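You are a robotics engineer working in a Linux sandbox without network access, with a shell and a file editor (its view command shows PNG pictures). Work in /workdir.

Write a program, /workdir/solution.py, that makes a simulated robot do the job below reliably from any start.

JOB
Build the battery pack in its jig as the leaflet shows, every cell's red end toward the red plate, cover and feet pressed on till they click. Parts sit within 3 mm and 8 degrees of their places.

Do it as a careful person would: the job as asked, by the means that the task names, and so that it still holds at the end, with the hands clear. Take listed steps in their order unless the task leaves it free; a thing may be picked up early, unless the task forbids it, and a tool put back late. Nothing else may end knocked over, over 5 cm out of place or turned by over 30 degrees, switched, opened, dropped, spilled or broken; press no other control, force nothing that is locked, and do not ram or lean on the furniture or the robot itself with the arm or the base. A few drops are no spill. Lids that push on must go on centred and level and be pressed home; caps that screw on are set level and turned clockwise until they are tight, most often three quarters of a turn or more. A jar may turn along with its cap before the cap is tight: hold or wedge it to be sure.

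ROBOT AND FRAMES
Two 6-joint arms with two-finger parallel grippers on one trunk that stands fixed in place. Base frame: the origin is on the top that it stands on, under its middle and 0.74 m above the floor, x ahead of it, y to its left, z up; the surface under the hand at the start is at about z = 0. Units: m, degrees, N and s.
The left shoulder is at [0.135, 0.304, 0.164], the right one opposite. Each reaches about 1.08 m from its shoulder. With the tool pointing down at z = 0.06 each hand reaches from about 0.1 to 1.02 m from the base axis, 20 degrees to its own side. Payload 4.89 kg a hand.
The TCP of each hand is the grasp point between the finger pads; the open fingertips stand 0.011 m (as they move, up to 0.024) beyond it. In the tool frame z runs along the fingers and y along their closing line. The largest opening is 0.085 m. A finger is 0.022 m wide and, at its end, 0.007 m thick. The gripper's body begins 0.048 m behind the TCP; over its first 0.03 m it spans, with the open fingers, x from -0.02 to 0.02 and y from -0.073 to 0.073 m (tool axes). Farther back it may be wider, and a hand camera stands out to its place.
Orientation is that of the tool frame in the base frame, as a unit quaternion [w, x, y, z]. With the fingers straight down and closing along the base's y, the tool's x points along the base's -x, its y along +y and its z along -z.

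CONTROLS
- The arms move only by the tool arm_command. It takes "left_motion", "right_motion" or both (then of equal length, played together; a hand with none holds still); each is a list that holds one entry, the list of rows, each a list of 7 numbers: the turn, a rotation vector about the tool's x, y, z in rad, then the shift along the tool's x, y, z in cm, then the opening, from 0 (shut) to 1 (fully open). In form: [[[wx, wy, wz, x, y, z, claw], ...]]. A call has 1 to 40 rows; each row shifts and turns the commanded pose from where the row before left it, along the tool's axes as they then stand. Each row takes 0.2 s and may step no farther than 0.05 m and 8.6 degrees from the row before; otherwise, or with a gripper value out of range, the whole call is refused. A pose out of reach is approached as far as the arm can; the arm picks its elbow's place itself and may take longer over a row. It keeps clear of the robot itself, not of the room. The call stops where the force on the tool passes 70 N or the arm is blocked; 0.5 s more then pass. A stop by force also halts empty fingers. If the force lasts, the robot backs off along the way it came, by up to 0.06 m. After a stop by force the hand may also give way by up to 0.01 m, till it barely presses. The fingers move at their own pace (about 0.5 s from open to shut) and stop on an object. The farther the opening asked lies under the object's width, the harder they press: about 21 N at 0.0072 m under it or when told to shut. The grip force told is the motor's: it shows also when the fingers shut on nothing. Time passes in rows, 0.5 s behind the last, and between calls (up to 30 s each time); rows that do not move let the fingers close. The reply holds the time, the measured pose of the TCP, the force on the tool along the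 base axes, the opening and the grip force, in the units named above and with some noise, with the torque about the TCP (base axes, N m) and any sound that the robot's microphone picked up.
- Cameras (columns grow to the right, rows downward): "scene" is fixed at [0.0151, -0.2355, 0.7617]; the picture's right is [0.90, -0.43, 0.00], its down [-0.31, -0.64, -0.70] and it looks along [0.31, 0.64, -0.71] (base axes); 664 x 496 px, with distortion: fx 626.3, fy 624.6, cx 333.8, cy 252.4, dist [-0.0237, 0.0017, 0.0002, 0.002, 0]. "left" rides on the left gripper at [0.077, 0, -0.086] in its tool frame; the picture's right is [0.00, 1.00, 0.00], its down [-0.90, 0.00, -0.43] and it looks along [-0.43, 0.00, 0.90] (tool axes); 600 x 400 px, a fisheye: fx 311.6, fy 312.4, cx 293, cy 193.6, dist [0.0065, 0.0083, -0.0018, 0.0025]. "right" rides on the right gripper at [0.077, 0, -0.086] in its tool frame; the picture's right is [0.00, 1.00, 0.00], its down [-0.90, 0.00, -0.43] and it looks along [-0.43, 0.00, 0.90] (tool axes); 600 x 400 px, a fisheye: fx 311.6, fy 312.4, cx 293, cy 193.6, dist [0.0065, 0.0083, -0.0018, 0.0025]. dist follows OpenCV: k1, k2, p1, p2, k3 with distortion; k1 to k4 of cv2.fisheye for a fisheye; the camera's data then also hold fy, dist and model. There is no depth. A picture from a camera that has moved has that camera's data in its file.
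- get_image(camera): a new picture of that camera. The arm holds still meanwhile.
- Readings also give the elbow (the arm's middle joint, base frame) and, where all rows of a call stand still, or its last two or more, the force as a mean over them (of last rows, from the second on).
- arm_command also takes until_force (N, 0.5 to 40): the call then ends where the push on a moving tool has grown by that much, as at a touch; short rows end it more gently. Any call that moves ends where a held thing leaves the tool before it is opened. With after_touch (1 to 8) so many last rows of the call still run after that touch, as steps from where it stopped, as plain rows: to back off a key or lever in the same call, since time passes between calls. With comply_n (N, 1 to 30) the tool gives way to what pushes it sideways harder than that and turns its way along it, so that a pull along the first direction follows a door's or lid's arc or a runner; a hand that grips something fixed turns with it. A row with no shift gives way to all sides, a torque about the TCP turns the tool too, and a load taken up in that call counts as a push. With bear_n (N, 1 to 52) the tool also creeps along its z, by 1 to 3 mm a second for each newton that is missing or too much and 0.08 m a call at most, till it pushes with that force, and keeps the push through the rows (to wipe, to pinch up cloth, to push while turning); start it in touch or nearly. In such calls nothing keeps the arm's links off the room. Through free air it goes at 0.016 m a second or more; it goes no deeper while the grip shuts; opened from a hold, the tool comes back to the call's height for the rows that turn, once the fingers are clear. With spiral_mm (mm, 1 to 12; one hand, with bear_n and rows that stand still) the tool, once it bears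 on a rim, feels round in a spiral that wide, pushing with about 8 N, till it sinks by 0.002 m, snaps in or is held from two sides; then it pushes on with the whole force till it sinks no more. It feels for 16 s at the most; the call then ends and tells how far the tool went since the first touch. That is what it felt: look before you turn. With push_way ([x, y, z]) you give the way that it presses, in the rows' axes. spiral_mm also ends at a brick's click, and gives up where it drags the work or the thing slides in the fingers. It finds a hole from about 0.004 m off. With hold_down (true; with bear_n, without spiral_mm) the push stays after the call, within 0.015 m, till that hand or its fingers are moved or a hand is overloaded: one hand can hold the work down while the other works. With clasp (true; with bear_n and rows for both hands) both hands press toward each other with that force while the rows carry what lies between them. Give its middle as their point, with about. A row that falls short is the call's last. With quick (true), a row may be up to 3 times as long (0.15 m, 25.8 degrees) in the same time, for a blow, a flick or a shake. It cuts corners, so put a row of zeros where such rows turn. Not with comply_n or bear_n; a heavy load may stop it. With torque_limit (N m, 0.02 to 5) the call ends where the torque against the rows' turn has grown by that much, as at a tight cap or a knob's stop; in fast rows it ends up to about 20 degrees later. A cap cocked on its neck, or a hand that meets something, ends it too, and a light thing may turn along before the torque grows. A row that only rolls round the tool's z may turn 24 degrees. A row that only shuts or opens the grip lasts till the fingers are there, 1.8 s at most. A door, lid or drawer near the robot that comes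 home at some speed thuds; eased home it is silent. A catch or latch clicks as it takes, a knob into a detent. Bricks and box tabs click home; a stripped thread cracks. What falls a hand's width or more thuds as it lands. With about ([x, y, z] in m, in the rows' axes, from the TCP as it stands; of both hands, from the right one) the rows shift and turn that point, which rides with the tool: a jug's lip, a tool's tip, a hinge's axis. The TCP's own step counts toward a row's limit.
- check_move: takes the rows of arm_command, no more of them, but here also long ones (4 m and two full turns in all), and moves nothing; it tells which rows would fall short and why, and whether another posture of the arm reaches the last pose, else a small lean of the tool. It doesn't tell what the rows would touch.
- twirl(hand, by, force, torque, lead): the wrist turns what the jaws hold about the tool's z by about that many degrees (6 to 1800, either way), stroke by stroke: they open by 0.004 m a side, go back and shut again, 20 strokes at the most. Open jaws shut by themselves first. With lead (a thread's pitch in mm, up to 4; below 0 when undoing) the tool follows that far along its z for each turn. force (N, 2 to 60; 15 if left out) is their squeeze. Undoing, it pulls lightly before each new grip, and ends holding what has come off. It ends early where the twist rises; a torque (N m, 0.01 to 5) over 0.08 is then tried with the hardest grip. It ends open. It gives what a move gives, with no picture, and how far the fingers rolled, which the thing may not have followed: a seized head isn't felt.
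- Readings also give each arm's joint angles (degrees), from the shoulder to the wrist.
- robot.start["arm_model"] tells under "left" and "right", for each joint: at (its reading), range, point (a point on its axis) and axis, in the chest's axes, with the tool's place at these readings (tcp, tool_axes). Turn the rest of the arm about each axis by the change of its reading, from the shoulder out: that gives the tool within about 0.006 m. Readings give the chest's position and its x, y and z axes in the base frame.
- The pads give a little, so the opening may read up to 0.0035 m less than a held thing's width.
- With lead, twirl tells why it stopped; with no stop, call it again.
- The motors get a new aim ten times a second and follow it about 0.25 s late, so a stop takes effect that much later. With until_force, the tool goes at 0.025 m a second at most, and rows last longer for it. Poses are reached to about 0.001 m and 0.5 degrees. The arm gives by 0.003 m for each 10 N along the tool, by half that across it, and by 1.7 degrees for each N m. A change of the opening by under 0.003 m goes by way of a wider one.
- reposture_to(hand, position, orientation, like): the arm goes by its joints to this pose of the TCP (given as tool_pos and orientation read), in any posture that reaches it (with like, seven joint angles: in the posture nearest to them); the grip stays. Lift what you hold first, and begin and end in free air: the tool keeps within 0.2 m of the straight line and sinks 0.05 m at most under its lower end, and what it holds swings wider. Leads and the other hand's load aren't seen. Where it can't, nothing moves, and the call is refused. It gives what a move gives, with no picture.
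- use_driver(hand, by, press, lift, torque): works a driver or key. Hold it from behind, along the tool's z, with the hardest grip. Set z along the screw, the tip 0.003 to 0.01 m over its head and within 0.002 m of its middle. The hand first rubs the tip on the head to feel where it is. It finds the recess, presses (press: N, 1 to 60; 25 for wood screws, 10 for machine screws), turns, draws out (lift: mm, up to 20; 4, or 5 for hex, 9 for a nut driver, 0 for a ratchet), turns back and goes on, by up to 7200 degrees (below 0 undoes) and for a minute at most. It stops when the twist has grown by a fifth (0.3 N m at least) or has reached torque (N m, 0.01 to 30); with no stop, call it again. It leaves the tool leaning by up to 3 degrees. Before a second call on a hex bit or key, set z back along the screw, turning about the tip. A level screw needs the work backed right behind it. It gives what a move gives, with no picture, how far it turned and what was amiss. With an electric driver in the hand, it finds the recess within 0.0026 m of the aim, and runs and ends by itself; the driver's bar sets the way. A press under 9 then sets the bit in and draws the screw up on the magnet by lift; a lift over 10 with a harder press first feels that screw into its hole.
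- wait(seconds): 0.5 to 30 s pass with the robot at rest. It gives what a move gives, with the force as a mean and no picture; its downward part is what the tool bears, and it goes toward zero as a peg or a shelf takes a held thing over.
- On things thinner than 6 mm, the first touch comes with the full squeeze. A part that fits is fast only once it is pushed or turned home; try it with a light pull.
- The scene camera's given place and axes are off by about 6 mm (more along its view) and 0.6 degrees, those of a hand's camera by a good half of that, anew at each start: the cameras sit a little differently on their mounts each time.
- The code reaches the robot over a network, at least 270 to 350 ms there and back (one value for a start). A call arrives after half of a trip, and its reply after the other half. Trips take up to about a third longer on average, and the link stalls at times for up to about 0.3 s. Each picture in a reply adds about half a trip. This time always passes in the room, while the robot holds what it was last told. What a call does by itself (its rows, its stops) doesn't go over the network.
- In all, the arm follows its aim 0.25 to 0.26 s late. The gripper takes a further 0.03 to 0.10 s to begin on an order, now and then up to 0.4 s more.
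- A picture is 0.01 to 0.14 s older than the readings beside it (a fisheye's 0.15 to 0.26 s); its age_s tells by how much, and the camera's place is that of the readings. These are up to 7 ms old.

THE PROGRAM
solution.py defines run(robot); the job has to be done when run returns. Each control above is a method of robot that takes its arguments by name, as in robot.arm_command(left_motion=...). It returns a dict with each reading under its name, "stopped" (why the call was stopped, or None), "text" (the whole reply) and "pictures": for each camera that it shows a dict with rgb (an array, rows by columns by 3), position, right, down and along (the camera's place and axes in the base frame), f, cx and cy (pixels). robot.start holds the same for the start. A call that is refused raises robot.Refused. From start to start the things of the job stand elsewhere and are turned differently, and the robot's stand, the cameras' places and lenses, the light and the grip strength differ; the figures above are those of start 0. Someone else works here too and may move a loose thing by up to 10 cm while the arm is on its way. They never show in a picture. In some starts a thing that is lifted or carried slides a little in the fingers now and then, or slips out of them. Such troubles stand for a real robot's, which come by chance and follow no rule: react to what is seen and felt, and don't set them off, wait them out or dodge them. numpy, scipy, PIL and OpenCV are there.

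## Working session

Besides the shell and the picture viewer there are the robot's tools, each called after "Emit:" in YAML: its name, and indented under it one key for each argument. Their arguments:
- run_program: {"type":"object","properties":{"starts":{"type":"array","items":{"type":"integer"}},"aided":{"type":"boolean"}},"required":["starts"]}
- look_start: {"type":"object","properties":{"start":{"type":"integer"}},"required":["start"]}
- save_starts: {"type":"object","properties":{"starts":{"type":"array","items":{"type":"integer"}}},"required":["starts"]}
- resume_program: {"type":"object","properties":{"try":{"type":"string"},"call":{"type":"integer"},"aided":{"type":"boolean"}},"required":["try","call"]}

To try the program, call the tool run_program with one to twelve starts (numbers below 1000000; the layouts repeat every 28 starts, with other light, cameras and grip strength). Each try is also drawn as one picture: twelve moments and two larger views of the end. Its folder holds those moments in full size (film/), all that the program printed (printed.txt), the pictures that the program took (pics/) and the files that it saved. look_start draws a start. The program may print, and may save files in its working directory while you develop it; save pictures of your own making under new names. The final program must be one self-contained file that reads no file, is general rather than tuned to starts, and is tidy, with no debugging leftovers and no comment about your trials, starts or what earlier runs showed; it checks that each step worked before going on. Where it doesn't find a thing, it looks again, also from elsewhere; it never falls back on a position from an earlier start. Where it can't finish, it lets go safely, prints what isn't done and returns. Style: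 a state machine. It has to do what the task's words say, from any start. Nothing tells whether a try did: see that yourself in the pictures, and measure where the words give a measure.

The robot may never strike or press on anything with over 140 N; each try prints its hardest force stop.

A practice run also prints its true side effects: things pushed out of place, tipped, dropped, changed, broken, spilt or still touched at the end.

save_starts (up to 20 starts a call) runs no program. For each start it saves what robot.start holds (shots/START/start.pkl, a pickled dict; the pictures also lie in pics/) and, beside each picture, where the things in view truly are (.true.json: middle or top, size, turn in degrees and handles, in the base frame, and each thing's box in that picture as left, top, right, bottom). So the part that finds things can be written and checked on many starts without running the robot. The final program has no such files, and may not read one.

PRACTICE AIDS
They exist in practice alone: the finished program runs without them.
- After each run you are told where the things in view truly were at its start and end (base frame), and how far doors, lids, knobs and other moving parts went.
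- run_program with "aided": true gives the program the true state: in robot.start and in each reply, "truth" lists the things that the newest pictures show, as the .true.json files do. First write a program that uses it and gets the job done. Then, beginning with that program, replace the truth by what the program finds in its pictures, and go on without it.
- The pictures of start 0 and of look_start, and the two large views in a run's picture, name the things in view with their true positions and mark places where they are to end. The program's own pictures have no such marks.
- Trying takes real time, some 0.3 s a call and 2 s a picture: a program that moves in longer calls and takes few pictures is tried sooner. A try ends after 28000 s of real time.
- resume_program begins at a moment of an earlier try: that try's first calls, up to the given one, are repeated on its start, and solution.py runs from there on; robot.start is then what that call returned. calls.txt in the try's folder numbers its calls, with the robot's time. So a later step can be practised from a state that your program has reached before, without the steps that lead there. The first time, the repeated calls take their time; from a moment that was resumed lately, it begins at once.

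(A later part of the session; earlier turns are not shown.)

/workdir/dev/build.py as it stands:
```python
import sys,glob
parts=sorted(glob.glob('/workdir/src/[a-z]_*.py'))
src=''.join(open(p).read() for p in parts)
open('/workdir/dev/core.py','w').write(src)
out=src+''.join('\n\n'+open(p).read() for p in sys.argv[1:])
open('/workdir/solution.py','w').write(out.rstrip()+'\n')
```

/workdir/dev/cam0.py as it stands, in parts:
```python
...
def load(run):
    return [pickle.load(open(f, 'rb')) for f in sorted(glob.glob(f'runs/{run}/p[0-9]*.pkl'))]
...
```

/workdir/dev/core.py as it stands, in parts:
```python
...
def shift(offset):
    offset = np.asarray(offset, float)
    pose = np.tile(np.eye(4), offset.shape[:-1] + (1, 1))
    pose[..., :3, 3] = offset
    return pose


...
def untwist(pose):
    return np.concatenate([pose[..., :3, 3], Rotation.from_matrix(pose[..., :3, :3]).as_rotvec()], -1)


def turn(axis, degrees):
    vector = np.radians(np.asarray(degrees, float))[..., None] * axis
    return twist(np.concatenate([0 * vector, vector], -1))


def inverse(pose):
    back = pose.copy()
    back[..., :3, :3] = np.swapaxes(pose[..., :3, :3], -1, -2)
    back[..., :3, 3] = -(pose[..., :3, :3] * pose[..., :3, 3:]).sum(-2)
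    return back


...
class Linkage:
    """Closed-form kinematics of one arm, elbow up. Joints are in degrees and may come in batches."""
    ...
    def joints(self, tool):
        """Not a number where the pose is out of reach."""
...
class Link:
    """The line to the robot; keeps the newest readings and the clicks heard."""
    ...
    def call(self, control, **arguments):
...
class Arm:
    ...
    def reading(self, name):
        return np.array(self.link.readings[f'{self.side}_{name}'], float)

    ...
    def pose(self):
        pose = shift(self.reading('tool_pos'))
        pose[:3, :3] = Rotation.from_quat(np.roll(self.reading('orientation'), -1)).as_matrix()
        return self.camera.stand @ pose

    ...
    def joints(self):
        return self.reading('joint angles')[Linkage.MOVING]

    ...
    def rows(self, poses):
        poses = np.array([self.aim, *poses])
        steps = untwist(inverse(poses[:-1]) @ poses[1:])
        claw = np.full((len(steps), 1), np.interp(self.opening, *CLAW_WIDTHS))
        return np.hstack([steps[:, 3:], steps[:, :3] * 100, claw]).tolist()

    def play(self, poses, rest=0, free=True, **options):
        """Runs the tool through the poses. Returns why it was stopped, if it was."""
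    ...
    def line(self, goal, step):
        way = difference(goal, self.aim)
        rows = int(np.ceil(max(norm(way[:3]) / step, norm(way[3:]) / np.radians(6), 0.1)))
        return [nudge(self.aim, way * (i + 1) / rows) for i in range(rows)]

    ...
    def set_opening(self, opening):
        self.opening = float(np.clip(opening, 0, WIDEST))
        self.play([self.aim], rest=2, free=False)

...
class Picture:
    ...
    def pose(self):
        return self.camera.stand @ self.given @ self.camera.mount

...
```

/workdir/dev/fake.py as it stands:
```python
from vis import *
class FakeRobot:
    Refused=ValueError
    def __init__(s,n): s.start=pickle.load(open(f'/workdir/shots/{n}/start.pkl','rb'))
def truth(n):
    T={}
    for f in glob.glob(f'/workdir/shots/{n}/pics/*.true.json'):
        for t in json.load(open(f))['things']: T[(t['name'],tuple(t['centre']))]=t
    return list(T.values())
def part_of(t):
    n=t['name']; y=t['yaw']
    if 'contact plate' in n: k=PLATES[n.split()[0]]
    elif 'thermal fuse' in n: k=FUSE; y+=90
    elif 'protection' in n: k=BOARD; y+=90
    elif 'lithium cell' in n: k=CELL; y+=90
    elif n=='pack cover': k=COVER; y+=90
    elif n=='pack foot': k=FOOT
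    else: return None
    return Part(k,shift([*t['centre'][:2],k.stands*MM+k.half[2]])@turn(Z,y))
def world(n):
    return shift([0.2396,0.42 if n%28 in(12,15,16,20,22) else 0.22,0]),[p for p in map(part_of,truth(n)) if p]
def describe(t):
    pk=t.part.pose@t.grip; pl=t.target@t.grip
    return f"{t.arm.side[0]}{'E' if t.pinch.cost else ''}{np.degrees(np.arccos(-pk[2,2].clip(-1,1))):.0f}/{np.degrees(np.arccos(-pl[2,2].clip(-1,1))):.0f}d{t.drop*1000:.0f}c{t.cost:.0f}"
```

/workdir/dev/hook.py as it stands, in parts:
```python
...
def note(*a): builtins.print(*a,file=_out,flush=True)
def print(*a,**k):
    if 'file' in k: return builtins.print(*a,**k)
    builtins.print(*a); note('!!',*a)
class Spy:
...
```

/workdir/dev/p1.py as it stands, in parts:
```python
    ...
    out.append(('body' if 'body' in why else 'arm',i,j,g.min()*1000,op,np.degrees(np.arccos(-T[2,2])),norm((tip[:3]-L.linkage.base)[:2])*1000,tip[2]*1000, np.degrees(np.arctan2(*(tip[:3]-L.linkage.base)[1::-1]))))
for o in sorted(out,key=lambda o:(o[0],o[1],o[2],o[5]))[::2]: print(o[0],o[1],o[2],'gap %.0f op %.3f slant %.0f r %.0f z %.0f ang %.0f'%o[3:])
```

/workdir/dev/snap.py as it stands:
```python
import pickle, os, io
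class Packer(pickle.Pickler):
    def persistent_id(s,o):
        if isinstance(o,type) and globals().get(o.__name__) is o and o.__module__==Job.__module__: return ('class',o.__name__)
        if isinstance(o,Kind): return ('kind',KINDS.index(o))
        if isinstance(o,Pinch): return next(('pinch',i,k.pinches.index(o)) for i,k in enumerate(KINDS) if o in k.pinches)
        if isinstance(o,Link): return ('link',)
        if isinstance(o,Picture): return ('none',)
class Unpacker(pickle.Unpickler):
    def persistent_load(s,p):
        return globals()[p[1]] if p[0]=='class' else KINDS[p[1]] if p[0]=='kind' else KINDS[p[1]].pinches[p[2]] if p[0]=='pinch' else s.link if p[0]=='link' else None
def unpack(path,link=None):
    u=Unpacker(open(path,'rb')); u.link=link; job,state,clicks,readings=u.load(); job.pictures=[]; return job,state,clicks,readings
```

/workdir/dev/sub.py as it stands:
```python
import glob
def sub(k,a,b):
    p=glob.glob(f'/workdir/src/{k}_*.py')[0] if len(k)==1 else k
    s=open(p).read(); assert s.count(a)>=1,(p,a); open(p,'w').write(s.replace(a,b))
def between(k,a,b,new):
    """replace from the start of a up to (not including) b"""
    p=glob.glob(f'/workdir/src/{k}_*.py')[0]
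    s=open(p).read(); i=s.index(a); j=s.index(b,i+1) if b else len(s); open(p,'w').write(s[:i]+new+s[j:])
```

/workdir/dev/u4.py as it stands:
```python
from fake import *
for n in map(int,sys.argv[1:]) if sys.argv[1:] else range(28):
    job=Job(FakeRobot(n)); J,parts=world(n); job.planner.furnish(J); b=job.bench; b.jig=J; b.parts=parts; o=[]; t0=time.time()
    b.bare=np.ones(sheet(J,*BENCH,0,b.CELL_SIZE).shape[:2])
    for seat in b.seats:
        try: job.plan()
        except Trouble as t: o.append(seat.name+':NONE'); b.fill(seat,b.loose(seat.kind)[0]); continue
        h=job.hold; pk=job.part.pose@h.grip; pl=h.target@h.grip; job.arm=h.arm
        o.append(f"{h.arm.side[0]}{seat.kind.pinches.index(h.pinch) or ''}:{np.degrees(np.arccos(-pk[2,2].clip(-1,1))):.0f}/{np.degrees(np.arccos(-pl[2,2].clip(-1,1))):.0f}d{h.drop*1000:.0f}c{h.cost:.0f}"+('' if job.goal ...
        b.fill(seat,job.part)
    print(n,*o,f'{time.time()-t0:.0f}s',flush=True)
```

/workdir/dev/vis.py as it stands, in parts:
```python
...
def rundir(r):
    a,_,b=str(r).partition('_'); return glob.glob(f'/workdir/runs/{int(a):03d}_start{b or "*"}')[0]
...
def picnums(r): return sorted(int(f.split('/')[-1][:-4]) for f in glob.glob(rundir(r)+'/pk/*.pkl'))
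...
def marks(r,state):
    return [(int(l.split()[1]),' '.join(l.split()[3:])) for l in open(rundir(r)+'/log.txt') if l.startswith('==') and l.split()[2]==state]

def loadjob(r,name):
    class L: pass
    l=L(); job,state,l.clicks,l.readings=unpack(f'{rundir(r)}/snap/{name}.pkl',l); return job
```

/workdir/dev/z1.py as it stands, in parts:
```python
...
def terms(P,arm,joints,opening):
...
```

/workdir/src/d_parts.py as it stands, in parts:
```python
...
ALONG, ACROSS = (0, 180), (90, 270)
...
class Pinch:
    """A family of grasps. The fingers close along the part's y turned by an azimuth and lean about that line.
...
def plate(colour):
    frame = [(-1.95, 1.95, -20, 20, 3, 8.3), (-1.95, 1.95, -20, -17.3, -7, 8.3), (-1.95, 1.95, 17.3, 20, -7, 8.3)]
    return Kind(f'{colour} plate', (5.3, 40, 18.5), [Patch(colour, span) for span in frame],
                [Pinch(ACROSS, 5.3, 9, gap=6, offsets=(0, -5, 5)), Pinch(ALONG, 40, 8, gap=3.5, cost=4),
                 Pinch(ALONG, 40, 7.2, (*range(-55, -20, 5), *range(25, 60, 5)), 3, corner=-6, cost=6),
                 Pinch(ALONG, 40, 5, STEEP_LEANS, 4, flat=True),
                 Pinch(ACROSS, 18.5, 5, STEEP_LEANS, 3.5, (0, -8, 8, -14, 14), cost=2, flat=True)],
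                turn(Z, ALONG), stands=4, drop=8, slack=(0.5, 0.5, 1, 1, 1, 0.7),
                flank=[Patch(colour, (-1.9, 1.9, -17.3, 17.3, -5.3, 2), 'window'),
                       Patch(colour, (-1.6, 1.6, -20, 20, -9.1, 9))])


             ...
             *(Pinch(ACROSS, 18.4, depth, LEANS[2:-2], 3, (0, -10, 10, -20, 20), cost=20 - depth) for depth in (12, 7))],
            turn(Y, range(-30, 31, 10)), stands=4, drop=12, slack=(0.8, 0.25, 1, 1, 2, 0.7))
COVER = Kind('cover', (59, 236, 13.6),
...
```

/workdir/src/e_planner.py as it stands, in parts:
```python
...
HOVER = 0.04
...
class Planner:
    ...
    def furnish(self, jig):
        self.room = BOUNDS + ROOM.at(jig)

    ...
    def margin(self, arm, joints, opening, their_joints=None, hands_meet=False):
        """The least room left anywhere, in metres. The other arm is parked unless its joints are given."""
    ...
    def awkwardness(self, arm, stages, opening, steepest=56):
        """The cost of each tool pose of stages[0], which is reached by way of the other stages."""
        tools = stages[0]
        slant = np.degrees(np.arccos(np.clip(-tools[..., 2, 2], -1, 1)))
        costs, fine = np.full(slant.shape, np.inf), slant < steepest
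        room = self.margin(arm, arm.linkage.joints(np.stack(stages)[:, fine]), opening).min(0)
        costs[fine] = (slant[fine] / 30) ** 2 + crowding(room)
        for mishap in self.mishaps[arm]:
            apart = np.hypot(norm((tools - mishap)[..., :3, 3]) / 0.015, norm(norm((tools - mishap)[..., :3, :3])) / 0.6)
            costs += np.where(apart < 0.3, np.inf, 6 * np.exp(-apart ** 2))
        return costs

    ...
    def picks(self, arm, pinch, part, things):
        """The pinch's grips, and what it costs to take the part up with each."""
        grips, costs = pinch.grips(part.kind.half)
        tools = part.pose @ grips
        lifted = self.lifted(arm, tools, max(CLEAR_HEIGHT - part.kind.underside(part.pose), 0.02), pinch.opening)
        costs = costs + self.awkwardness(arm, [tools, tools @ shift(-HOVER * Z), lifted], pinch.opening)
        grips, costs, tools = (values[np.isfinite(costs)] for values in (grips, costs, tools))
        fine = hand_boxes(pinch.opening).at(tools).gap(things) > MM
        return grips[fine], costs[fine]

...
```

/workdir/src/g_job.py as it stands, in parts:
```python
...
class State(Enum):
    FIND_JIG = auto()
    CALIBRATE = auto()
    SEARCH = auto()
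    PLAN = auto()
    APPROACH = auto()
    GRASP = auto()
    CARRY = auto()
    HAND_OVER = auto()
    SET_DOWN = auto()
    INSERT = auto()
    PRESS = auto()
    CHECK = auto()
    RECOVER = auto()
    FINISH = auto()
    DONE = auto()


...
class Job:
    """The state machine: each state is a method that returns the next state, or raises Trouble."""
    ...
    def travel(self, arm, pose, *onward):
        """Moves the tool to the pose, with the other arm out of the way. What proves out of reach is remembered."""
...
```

```bash
cd /workdir/dev; cat > a3.py <<'E'
from z1 import *
Linkage.GUARDS[1]=0.0946; Linkage.GUARDS[12:14]=0.029
n=14; job=Job(FakeRobot(n)); J,parts=world(n); job.planner.furnish(J); b=job.bench; b.jig=J
part=[p for p in parts if p.kind.name.startswith('blue')][0]; b.parts=[part]; P=job.planner
for arm in job.arms:
  for name,pin in [(f'across off{o}',Pinch(ACROSS,5.3,9,tuple(range(-55,56,5)),4,(o,))) for o in (0,-10,-18,10,18,24)]+[(f'along c{c}',Pinch(ALONG,40,d,tuple(range(-65,66,5)),2.5,corner=-c)) for c,d in ((6,7.2),(8,5.5))]:
    grips,costs=pin.grips(part.kind.half); tools=part.pose@grips
    Jn=arm.linkage.joints(np.stack([tools,tools@shift(-HOVER*Z)])); room=P.margin(arm,Jn,pin.opening)
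    o=[]
    for g in np.argsort(-room.min(0))[:4]:
        s=room[:,g].argmin(); o.append(f'az{pin.azimuths[g//len(pin.leans)]} lean {pin.leans[g%len(pin.leans)]} st{s} '+(terms(P,arm,Jn[s,g],pin.opening) if not np.isnan(Jn[s,g]).any() else 'nan'))
    print(arm.side,name,'|'.join(o))
E
python3 a3.py
```

```text
left across off0 az270 lean -15 st1 room11=-65|az270 lean -10 st0 own10,3=-70|az90 lean 10 st0 own11,3=-76|az90 lean 15 st0 own11,3=-77
left across off-10 az270 lean -15 st0 own10,3=-59|az270 lean -20 st1 room8=-71|az90 lean 20 st0 own11,3=-75|az90 lean 15 st0 own11,3=-81
left across off-18 az270 lean -20 st1 room8=-63|az270 lean -15 st0 own10,3=-71|az90 lean 15 st0 own11,3=-80|az90 lean 20 st0 own11,3=-83
left across off10 az270 lean -10 st1 room11=-63|az90 lean 15 st0 own11,3=-67|az270 lean -15 st1 room11=-74|az90 lean 10 st0 own11,3=-76
left across off18 az270 lean -5 st0 own10,3=-70|az90 lean 10 st0 own11,3=-71|az270 lean -10 st1 room11=-71|az90 lean 15 st1 room8=-73
left across off24 az270 lean -5 st1 room11=-64|az90 lean 10 st0 own11,3=-65|az270 lean -10 st1 room11=-76|az90 lean 5 st1 own11,3=-77
left along c6 az0 lean 50 st0 own15,1=1|az0 lean 45 st0 own12,1=1|az0 lean 55 st0 room7=-0|az0 lean 40 st0 own12,1=-2
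left along c8 az0 lean 45 st0 own15,1=2|az0 lean 50 st0 room7=2|az0 lean 55 st0 room7=-0|az0 lean 40 st0 own12,1=-1
right across off0 az90 lean 0 st0 between((10), (1))=-29|az270 lean 0 st1 room11=-30|az270 lean 5 st0 between((10), (1))=-36|az90 lean -5 st0 between((10), (1))=-36
right across off-10 az90 lean 0 st0 between((10), (1))=-36|az270 lean 0 st0 between((10), (1))=-36|az270 lean 5 st0 between((10), (1))=-42|az90 lean -5 st0 between((10), (1))=-42
right across off-18 az90 lean 0 st0 between((10), (1))=-41|az270 lean 0 st0 between((10), (1))=-41|az90 lean -5 st0 between((10), (1))=-47|az270 lean 5 st0 between((10), (1))=-47
right across off10 az90 lean -5 st0 between((10), (1))=-28|az270 lean 5 st0 room11=-29|az270 lean 10 st0 between((10), (1))=-36|az90 lean -10 st0 between((10), (1))=-36
right across off18 az90 lean -5 st0 between((11), (1))=-27|az270 lean 10 st0 between((10), (1))=-30|az90 lean -10 st0 between((11), (1))=-33|az270 lean 5 st0 room11=-36
right across off24 az90 lean -5 st0 between((11), (1))=-25|az270 lean 10 st0 room11=-32|az90 lean -10 st0 between((11), (1))=-32|az270 lean 15 st1 between((10), (2))=-35
right along c6 az0 lean 55 st0 between((15), (1))=2|az0 lean 50 st0 between((15), (1))=1|az0 lean 45 st0 between((12), (1))=1|az0 lean 40 st0 between((12), (1))=-2
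right along c8 az0 lean 55 st0 between((15), (1))=2|az0 lean 50 st0 between((15), (1))=2|az0 lean 45 st0 between((15), (1))=2|az0 lean 40 st0 between((12), (1))=-1
```

```bash
cd /workdir/dev; cat > a4.py <<'E'
from z1 import *
Linkage.GUARDS[1]=0.0946; Linkage.GUARDS[12:14]=0.029
L=open('../runs/026_start14/log.txt').read().split('\n')
for n,_ in marks('26_14','APPROACH')[3:]:
    job=loadjob('26_14',f'{n}_APPROACH'); h=job.hold; T=job.part.pose@h.grip; j=h.arm.linkage.joints(T)
    l=[x for x in L if x.startswith(f'{n+2} ')]
    print(n,h.arm.side,job.part.kind.pinches.index(h.pinch),(h.grip[:3,3]*1000).round(1),'slant %.0f'%np.degrees(np.arccos(-T[2,2])),T[:3,0].round(2),terms(job.planner,h.arm,j,h.pinch.opening),l[0][15:150])
E
python3 a4.py
```

```text
125 right 1 [11.3  0.  22.8] slant 30 [-0.8   0.34  0.5 ] between((12), (1))=-12 {'right_motion': 11} right hand would fall short: row 10 (row 10: the arm would meet the robot's body; short by 0.035 m and 0.0 degrees
130 right 1 [11.3 -0.  22.8] slant 30 [ 0.8  -0.34 -0.5 ] between((13), (1))=-12 {'right_motion': 24} right hand would fall short: row 23 (row 23: the arm would meet the robot's body; short by 0.038 m and 0.0 degrees
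135 left 1 [13.   0.  22.1] slant 35 [-0.76  0.32  0.57] own12,1=-8 {'right_motion': 18} every row is in reach
142 left 1 [13.  -0.  22.1] slant 35 [ 0.76 -0.32 -0.57] own13,1=-8 {'left_motion': 27} left hand would fall short: row 26 (row 26: the arm would meet the robot's body; short by 0.038 m and 0.0 degrees; 
147 right 1 [14.5  0.  21.1] slant 40 [-0.71  0.3   0.64] between((12), (1))=-5 {'right_motion': 30} right hand would fall short: row 29 (row 29: the arm would meet the robot's body; short by 0.029 m and 0.0 degrees
152 right 2 [15.  -0.  21.7] slant 25 [ 0.84 -0.35 -0.42] between((13), (1))=-10 {'right_motion': 31} right hand would fall short: row 30, 31 (row 30: the arm would meet the robot's body; short by 0.034 m and 0.0 deg
157 right 2 [15.   0.  21.7] slant 25 [-0.84  0.35  0.42] between((12), (1))=-10 {'right_motion': 31} right hand would fall short: row 30, 31 (row 30: the arm would meet the robot's body; short by 0.036 m and 0.0 deg
162 right 1 [14.5 -0.  21.1] slant 40 [ 0.71 -0.3  -0.64] between((13), (1))=-5 {'right_motion': 30} right hand would fall short: row 29 (row 29: the arm would meet the robot's body; short by 0.029 m and 0.0 degrees
167 left 3 [20.6  0.  17.3] slant 40 [-0.71  0.3   0.64] own12,1=0 {'left_motion': 24} left hand would fall short: row 23, 24 (row 23: the arm would meet the robot's body; short by 0.026 m and 0.0 degre
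172 right 3 [22.   0.  14.5] slant 50 [-0.59  0.25  0.77] between((15), (1))=2 {'right_motion': 29} right hand would fall short: row 28, 29 (row 28: the arm would meet the robot's body; short by 0.016 m and 0.0 deg
177 left 2 [17.9 -0.  19.4] slant 35 [ 0.76 -0.32 -0.57] own13,1=-4 {'left_motion': 27} left hand would fall short: row 26, 27 (row 26: the arm would meet the robot's body; short by 0.031 m and 0.0 degre
182 left 3 [22.   0.  14.5] slant 50 [-0.59  0.25  0.77] room7=1 {'left_motion': 24} left hand would fall short: row 23 (row 23: the arm would meet the robot's body; short by 0.022 m and 0.0 degrees; 
187 right 3 [20.6  0.  17.3] slant 40 [-0.71  0.3   0.64] between((12), (1))=0 {'right_motion': 30} right hand would fall short: row 29 (row 29: the arm would meet the robot's body; short by 0.019 m and 0.0 degrees
192 left 2 [17.9  0.  19.4] slant 35 [-0.76  0.32  0.57] own12,1=-4 {'left_motion': 23} left hand would fall short: row 22, 23 (row 22: the arm would meet the robot's body; short by 0.03 m and 0.0 degree
197 right 2 [17.9 -0.  19.4] slant 35 [ 0.76 -0.32 -0.57] between((13), (1))=-4 {'right_motion': 31} right hand would fall short: row 30, 31 (row 30: the arm would meet the robot's body; short by 0.023 m and 0.0 deg
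202 right 2 [17.9  0.  19.4] slant 35 [-0.76  0.32  0.57] between((12), (1))=-4 {'right_motion': 31} right hand would fall short: row 30, 31 (row 30: the arm would meet the robot's body; short by 0.022 m and 0.0 deg
```

```bash
cd /workdir; cat > dev/x.py <<'E'
RESUME='/workdir/runs/026_start14/snap/125_APPROACH.pkl'
def run(robot):
    spy=Spy(robot); link=Link(spy); job,state,link.clicks,_=unpack(RESUME,link); L,R=job.arms; P=job.planner; part=job.part
    note(part.pose[:3,3])
    R.set_opening(0.045)
    def grip(az,c,d,lean): return part.pose@Pinch((az,),40,d,(lean,),2.5,corner=-c).grips(part.kind.half)[0][0]
    sg=1 if part.pose[0,0]>0 else -1
    for az in (0,180):
        s=sg*(1 if az==0 else -1)
        ok=job.travel(R,grip(az,6,7.2,50*s)@shift(-0.06*Z)); note('az',az,ok)
        if not ok: continue
        for c,d in ((6,7.2),(8,5.5)):
            for lean in (45,50,55,60):
                t=grip(az,c,d,lean*s); h=t@shift(-0.05*Z)
                R.play(R.line(h,0.02),rest=2)
                a=link.call('check_move',right_motion=[R.rows([t])])['text'][:130]
                b=link.call('check_move',right_motion=[R.rows(R.line(t,0.005))])['text'][:130]
                st=R.play(R.line(t,0.005),rest=3,free=False)
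                note(az,c,lean,(untwist(inverse(t)@R.pose)*1000).round(1),st,R.reading('contact_force'),'\n   ',a,'\n   ',b)
                R.aim=R.pose; R.play(R.line(h,0.01),rest=1)
E
python3 dev/build.py dev/snap.py dev/hook.py dev/x.py
```

```text
(no output)
```

Emit:
resume_program:
  try: "026_start14"
  call: 125

```text
start 14: the program ran to its end; ended at 364 s after 85 calls; force stops 0; side effects: none; picture: runs/027_start14/film.png
truly, at the start (base frame, m): black contact plate middle [0.235, 0.448, 0.013], turned -23.0 degrees; blue contact plate middle [0.161, 0.479, 0.013], turned -23.0 degrees; yellow contact plate middle [0.272, 0.432, 0.013], turned -23.0 degrees; red contact plate middle [0.198, 0.463, 0.013], turned -23.0 degrees; green protection board middle [0.394, 0.172, 0.016], turned -88.0 degrees; white thermal fuse middle [0.309, 0.417, 0.013], turned -113.0 degrees; teal lithium cell middle [0.331, 0.267, 0.013], turned 2.0 degrees; teal lithium cell middle [0.333, 0.228, 0.013], turned 2.0 degrees; teal lithium cell middle [0.335, 0.189, 0.013], turned -178.0 degrees; teal lithium cell middle [0.336, 0.15, 0.013], turned 2.0 degrees; teal lithium cell middle [0.338, 0.111, 0.013], turned -178.0 degrees; teal lithium cell middle [0.339, 0.072, 0.013], turned 2.0 degrees; pack cover middle [0.466, 0.208, 0.009], turned -87.0 degrees; pack foot middle [0.363, 0.525, 0.006], turned -58.0 degrees; pack foot middle [0.341, 0.32, 0.006], turned -123.0 degrees; slim netbook battery middle [0.467, -0.055, 0.006], turned -90.0 degrees
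truly, at the end (base frame, m): black contact plate middle [0.236, 0.329, 0.018], turned -90.0 degrees; blue contact plate middle [0.127, 0.495, 0.013], turned -23.0 degrees; yellow contact plate middle [0.237, 0.184, 0.018], turned -90.0 degrees; red contact plate middle [0.236, 0.111, 0.018], turned -90.0 degrees; green protection board middle [0.394, 0.172, 0.016], turned -88.0 degrees; white thermal fuse middle [0.275, 0.432, 0.013], turned -113.0 degrees; teal lithium cell middle [0.331, 0.267, 0.013], turned 2.0 degrees; teal lithium cell middle [0.333, 0.228, 0.013], turned 2.0 degrees; teal lithium cell middle [0.335, 0.189, 0.013], turned -178.0 degrees; teal lithium cell middle [0.336, 0.15, 0.013], turned 2.0 degrees; teal lithium cell middle [0.338, 0.111, 0.013], turned -178.0 degrees; teal lithium cell middle [0.339, 0.072, 0.013], turned 2.0 degrees; pack cover middle [0.466, 0.208, 0.009], turned -87.0 degrees; pack foot middle [0.363, 0.525, 0.006], turned -58.0 degrees; pack foot middle [0.341, 0.32, 0.006], turned -123.0 degrees; contact rack middle [0.202, 0.463, 0.005], turned -113.0 degrees
```

```bash
cd /workdir; cat runs/027_start14/out.txt
```

```text
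[0.16174225 0.47956331 0.01325   ]
az 0 True
0 6 45 [-0.5  0.6 -9.4 -3.4  3.  -2.7] None [ 0.3 -0.2  0. ] 
    right hand would fall short: row 1 (row 1: the arm would meet the robot's body; short by 0.016 m and 0.0 degrees; no clear posture 
    right hand would fall short: row 9, 10, 11 (row 9: the arm would meet the robot's body; short by 0.005 m and 0.0 degrees; no clear
0 6 50 [ 0.3 -0.6 -1.8  3.2  1.1  1.1] None [ 0.2  0.  -0.5] 
    every row is in reach 
    every row is in reach
0 6 55 [ 0.1  0.5 -0.3  1.9  1.2 -2. ] None [ 0.3 -0.1 -0.5] 
    every row is in reach 
    every row is in reach
0 6 60 [-0.6 -0.8  0.1 -4.2 -3.6  1.4] None [0.8 0.  2.1] 
    every row is in reach 
    every row is in reach
0 8 45 [-0.3 -0.2 -1.2  2.8  5.5 -0.2] None [0.5 0.4 1. ] 
    right hand would fall short: row 1 (row 1: the arm would meet the robot's body; short by 0.009 m and 0.0 degrees; another posture  
    every row is in reach
0 8 50 [-0.  -0.7  1.8  2.7 -3.4 -4.3] None [-0.8  0.5 -0.6] 
    every row is in reach 
    every row is in reach
0 8 55 [-0.5  1.4  1.5 -2.   5.4  3. ] None [-0.2 -0.1 -0.2] 
    every row is in reach 
    every row is in reach
0 8 60 [-0.3 -1.2 -1.  -2.1 -4.2 -2.4] None [-0.3  0.6  1. ] 
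    every row is in reach 
    every row is in reach
az 180 True
180 6 45 [ -0.9  -1.9 -10.8  -3.2  -3.9  -2.1] None [0.8 0.2 0.8] 
    right hand would fall short: row 1 (row 1: the arm would meet the robot's body; short by 0.015 m and 0.0 degrees; no clear posture 
    right hand would fall short: row 9, 10 (row 9: the arm would meet the robot's body; short by 0.005 m and 0.0 degrees; no clear pos
180 6 50 [-0.8  0.  -0.4  3.7  4.8  3.9] None [ 0.2 -0.8  1.3] 
    every row is in reach 
    every row is in reach
180 6 55 [-0.9 -0.1 -3.9 -0.5 19.5 -2.7] None [ 4.  -1.5  7. ] 
    every row is in reach 
    every row is in reach
180 6 60 [-1.6 -0.7 -4.9 -0.5 37.4 -2.3] None [ 8.1 -3.3 12.4] 
    every row is in reach 
    every row is in reach
180 8 45 [  0.7  -1.1   4.2  -1.5 -26.2  -3.2] None [ 0.8 -0.1  1. ] 
    right hand would fall short: row 1 (row 1: the arm would meet the robot's body; short by 0.018 m and 0.0 degrees; another posture  
    every row is in reach
180 8 50 [ 1.2 -1.3  0.3  0.5  0.6  3.7] None [-0.1 -0.5 -0.4] 
    every row is in reach 
    every row is in reach
180 8 55 [-0.6 -1.3 -0.   0.9  2.   2.7] None [ 0.7  0.4 -0.4] 
    every row is in reach 
    every row is in reach
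180 8 60 [-2.4 -0.3 -3.4  1.6 40.5  0.6] None [ 4.8 -2.2 10.4] 
    every row is in reach 
    every row is in reach
```

```bash
cd /workdir/dev; cat > e.py <<'E'
from sub import *
sub('d',"(*range(-55, -20, 5), *range(25, 60, 5)), 3, corner=-6, cost=6)","(*range(-55, -20, 5), *range(25, 60, 5)), 2.5, corner=-6, cost=6)")
sub('e',"np.where(apart < 0.3, np.inf,","np.where(apart < 0.15, np.inf,")
sub('e',"""        grips, costs = pinch.grips(part.kind.half)
        tools = part.pose @ grips
""","""        grips, costs = pinch.grips(part.kind.half)
        if pinch.flat and part.pose[2, 2] > 0.7:
            return grips[:0], costs[:0]
        tools = part.pose @ grips
""")
E
python3 e.py; cd ..; python3 dev/build.py dev/snap.py dev/hook.py; cd dev; cat > a5.py <<'E'
from vis import *
for r in sys.argv[1:]:
    m=[n for n,s in marks(r,'PLAN') if s.startswith('cover')]
    if not m: continue
    T={}
    for n in picnums(r):
        if n>m[0]+8: break
        for t in pickle.load(open(f'{rundir(r)}/pk/{n}.pkl','rb'))['truth'] or []:
            c=np.array(t['centre'])
            if abs(c[0]-0.24)<0.03 and 0.016<c[2]<0.03 and any(k in t['name'] for k in('contact plate','cell','fuse','protection')): T[(t['name'],round(c[0]/0.02+0.2),round(c[1]/0.01))]=t
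    print(r,[(k[0][:4],t['tilt']) for k,t in sorted(T.items())])
E
python3 a5.py 24_19 24_16 26_22 26_15 26_12 23_1 22_0 22_1
```

```text
24_19 [('blac', 0), ('blue', 0), ('gree', 0), ('red ', 4), ('teal', 7), ('teal', 7), ('teal', 7), ('teal', 7), ('teal', 8), ('teal', 7), ('whit', 0), ('yell', 0)]
24_16 [('blac', 0), ('blue', 0), ('gree', 0), ('gree', 0), ('red ', 0), ('teal', 23), ('teal', 7), ('teal', 22), ('teal', 23), ('teal', 4), ('teal', 7), ('whit', 0), ('yell', 0)]
26_22 [('blac', 0), ('blue', 0), ('gree', 0), ('red ', 0), ('teal', 6), ('teal', 23), ('teal', 8), ('teal', 19), ('teal', 7), ('teal', 8), ('whit', 0), ('yell', 0)]
26_15 [('blac', 0), ('blue', 0), ('gree', 0), ('red ', 0), ('teal', 22), ('teal', 23), ('teal', 7), ('teal', 22), ('teal', 23), ('teal', 7), ('whit', 0), ('yell', 0)]
26_12 [('blac', 0), ('blue', 0), ('gree', 0), ('red ', 3), ('teal', 7), ('teal', 7), ('teal', 20), ('teal', 22), ('teal', 7), ('teal', 7), ('whit', 0), ('yell', 0)]
22_1 [('blac', 0), ('blue', 7), ('gree', 0), ('red ', 0), ('teal', 7), ('teal', 7), ('teal', 1), ('teal', 11), ('teal', 23), ('teal', 7), ('whit', 0), ('yell', 0)]
```

```bash
cd /workdir/dev; sed 's/^from fake import \*/from fake import *\nCELL.symmetries=UPRIGHT/' u4.py > a6.py; (python3 a6.py 12 15 16 > u4a.txt & python3 a6.py 20 22 14 > u4b.txt; wait); cat u4a.txt u4b.txt
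```

```text
12 l:10/10d5c3 l:5/5d5c7 l:15/15d1c2 l:10/10d0c15 r:0/0d6c3 l:25/25d8c5 l:15/15d9c3 l:15/15d9c4 r:0/0d8c2 l:20/20d9c4 r:0/0d8c3 r:5/5d8c3 r:10/10d0c6 l:10/10d0c1 l:10/10d0c2 5s
15 l:10/10d5c3 l:5/5d5c7 l:15/15d1c2 l1:35/35d7c23 r:5/5d6c3 l:25/25d8c5 l:15/15d9c4 l:15/15d9c4 r:0/0d8c2 l:20/20d9c4 r:0/0d8c3 r:10/10d9c3 r:5/5d0c3 l:10/10d0c1 l:10/10d0c1 4s
16 l:10/10d5c4 l1:20/20d4c7 l:15/15d1c5 l:10/10d0c12 r:0/0d6c3 l:15/15d6c8 l:15/15d9c3 l:15/15d9c4 r:0/0d8c2 l:20/20d9c4 r:0/0d8c3 r:5/5d8c3 r1:5/5d0c11 l:10/10d0c1 l:20/20d0c3 5s
20 l:10/10d5c3 l:5/5d5c7 l:15/15d1c2 l1:35/35d7c20 r:5/5d6c3 l:25/25d8c5 l:15/15d9c4 l:15/15d9c4 r:0/0d8c2 l:20/20d9c4 r:0/0d8c3 l:15/15d9c5 r:10/10d0c6 l:10/10d0c1 l:10/10d0c1 4s
22 l:15/15d6c3 l:5/5d5c7 l:15/15d1c2 l1:35/35d7c22 r:0/0d6c3 l:25/25d8c5 l:15/15d9c3 l:15/15d9c4 r:0/0d8c2 l:20/20d9c4 r:0/0d8c3 r:5/5d8c3 r:10/10d0c6 l:10/10d0c1 l:20/20d0c5 4s
14 r:0/0d4c1 r:0/0d4c5 r:0/0d0c0 r1:30/30d7c17 r:0/0d6c3 r:0/0d5c1 r:0/0d8c2 r:0/0d8c2 r:0/0d8c2 r:0/0d8c2 r:0/0d8c2 r:0/0d8c2 r:0/0d0c3 r:0/0d0c0 r:20/20d0c7 8s
```

```bash
cd /workdir/dev; cat > e.py <<'E'
from sub import *
sub('d',"turn(Y, range(-30, 31, 10)), stands=4, drop=12","UPRIGHT, stands=4, drop=12")
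E
python3 e.py; cd ..; python3 dev/build.py dev/snap.py dev/hook.py
```

```text
(no output)
```

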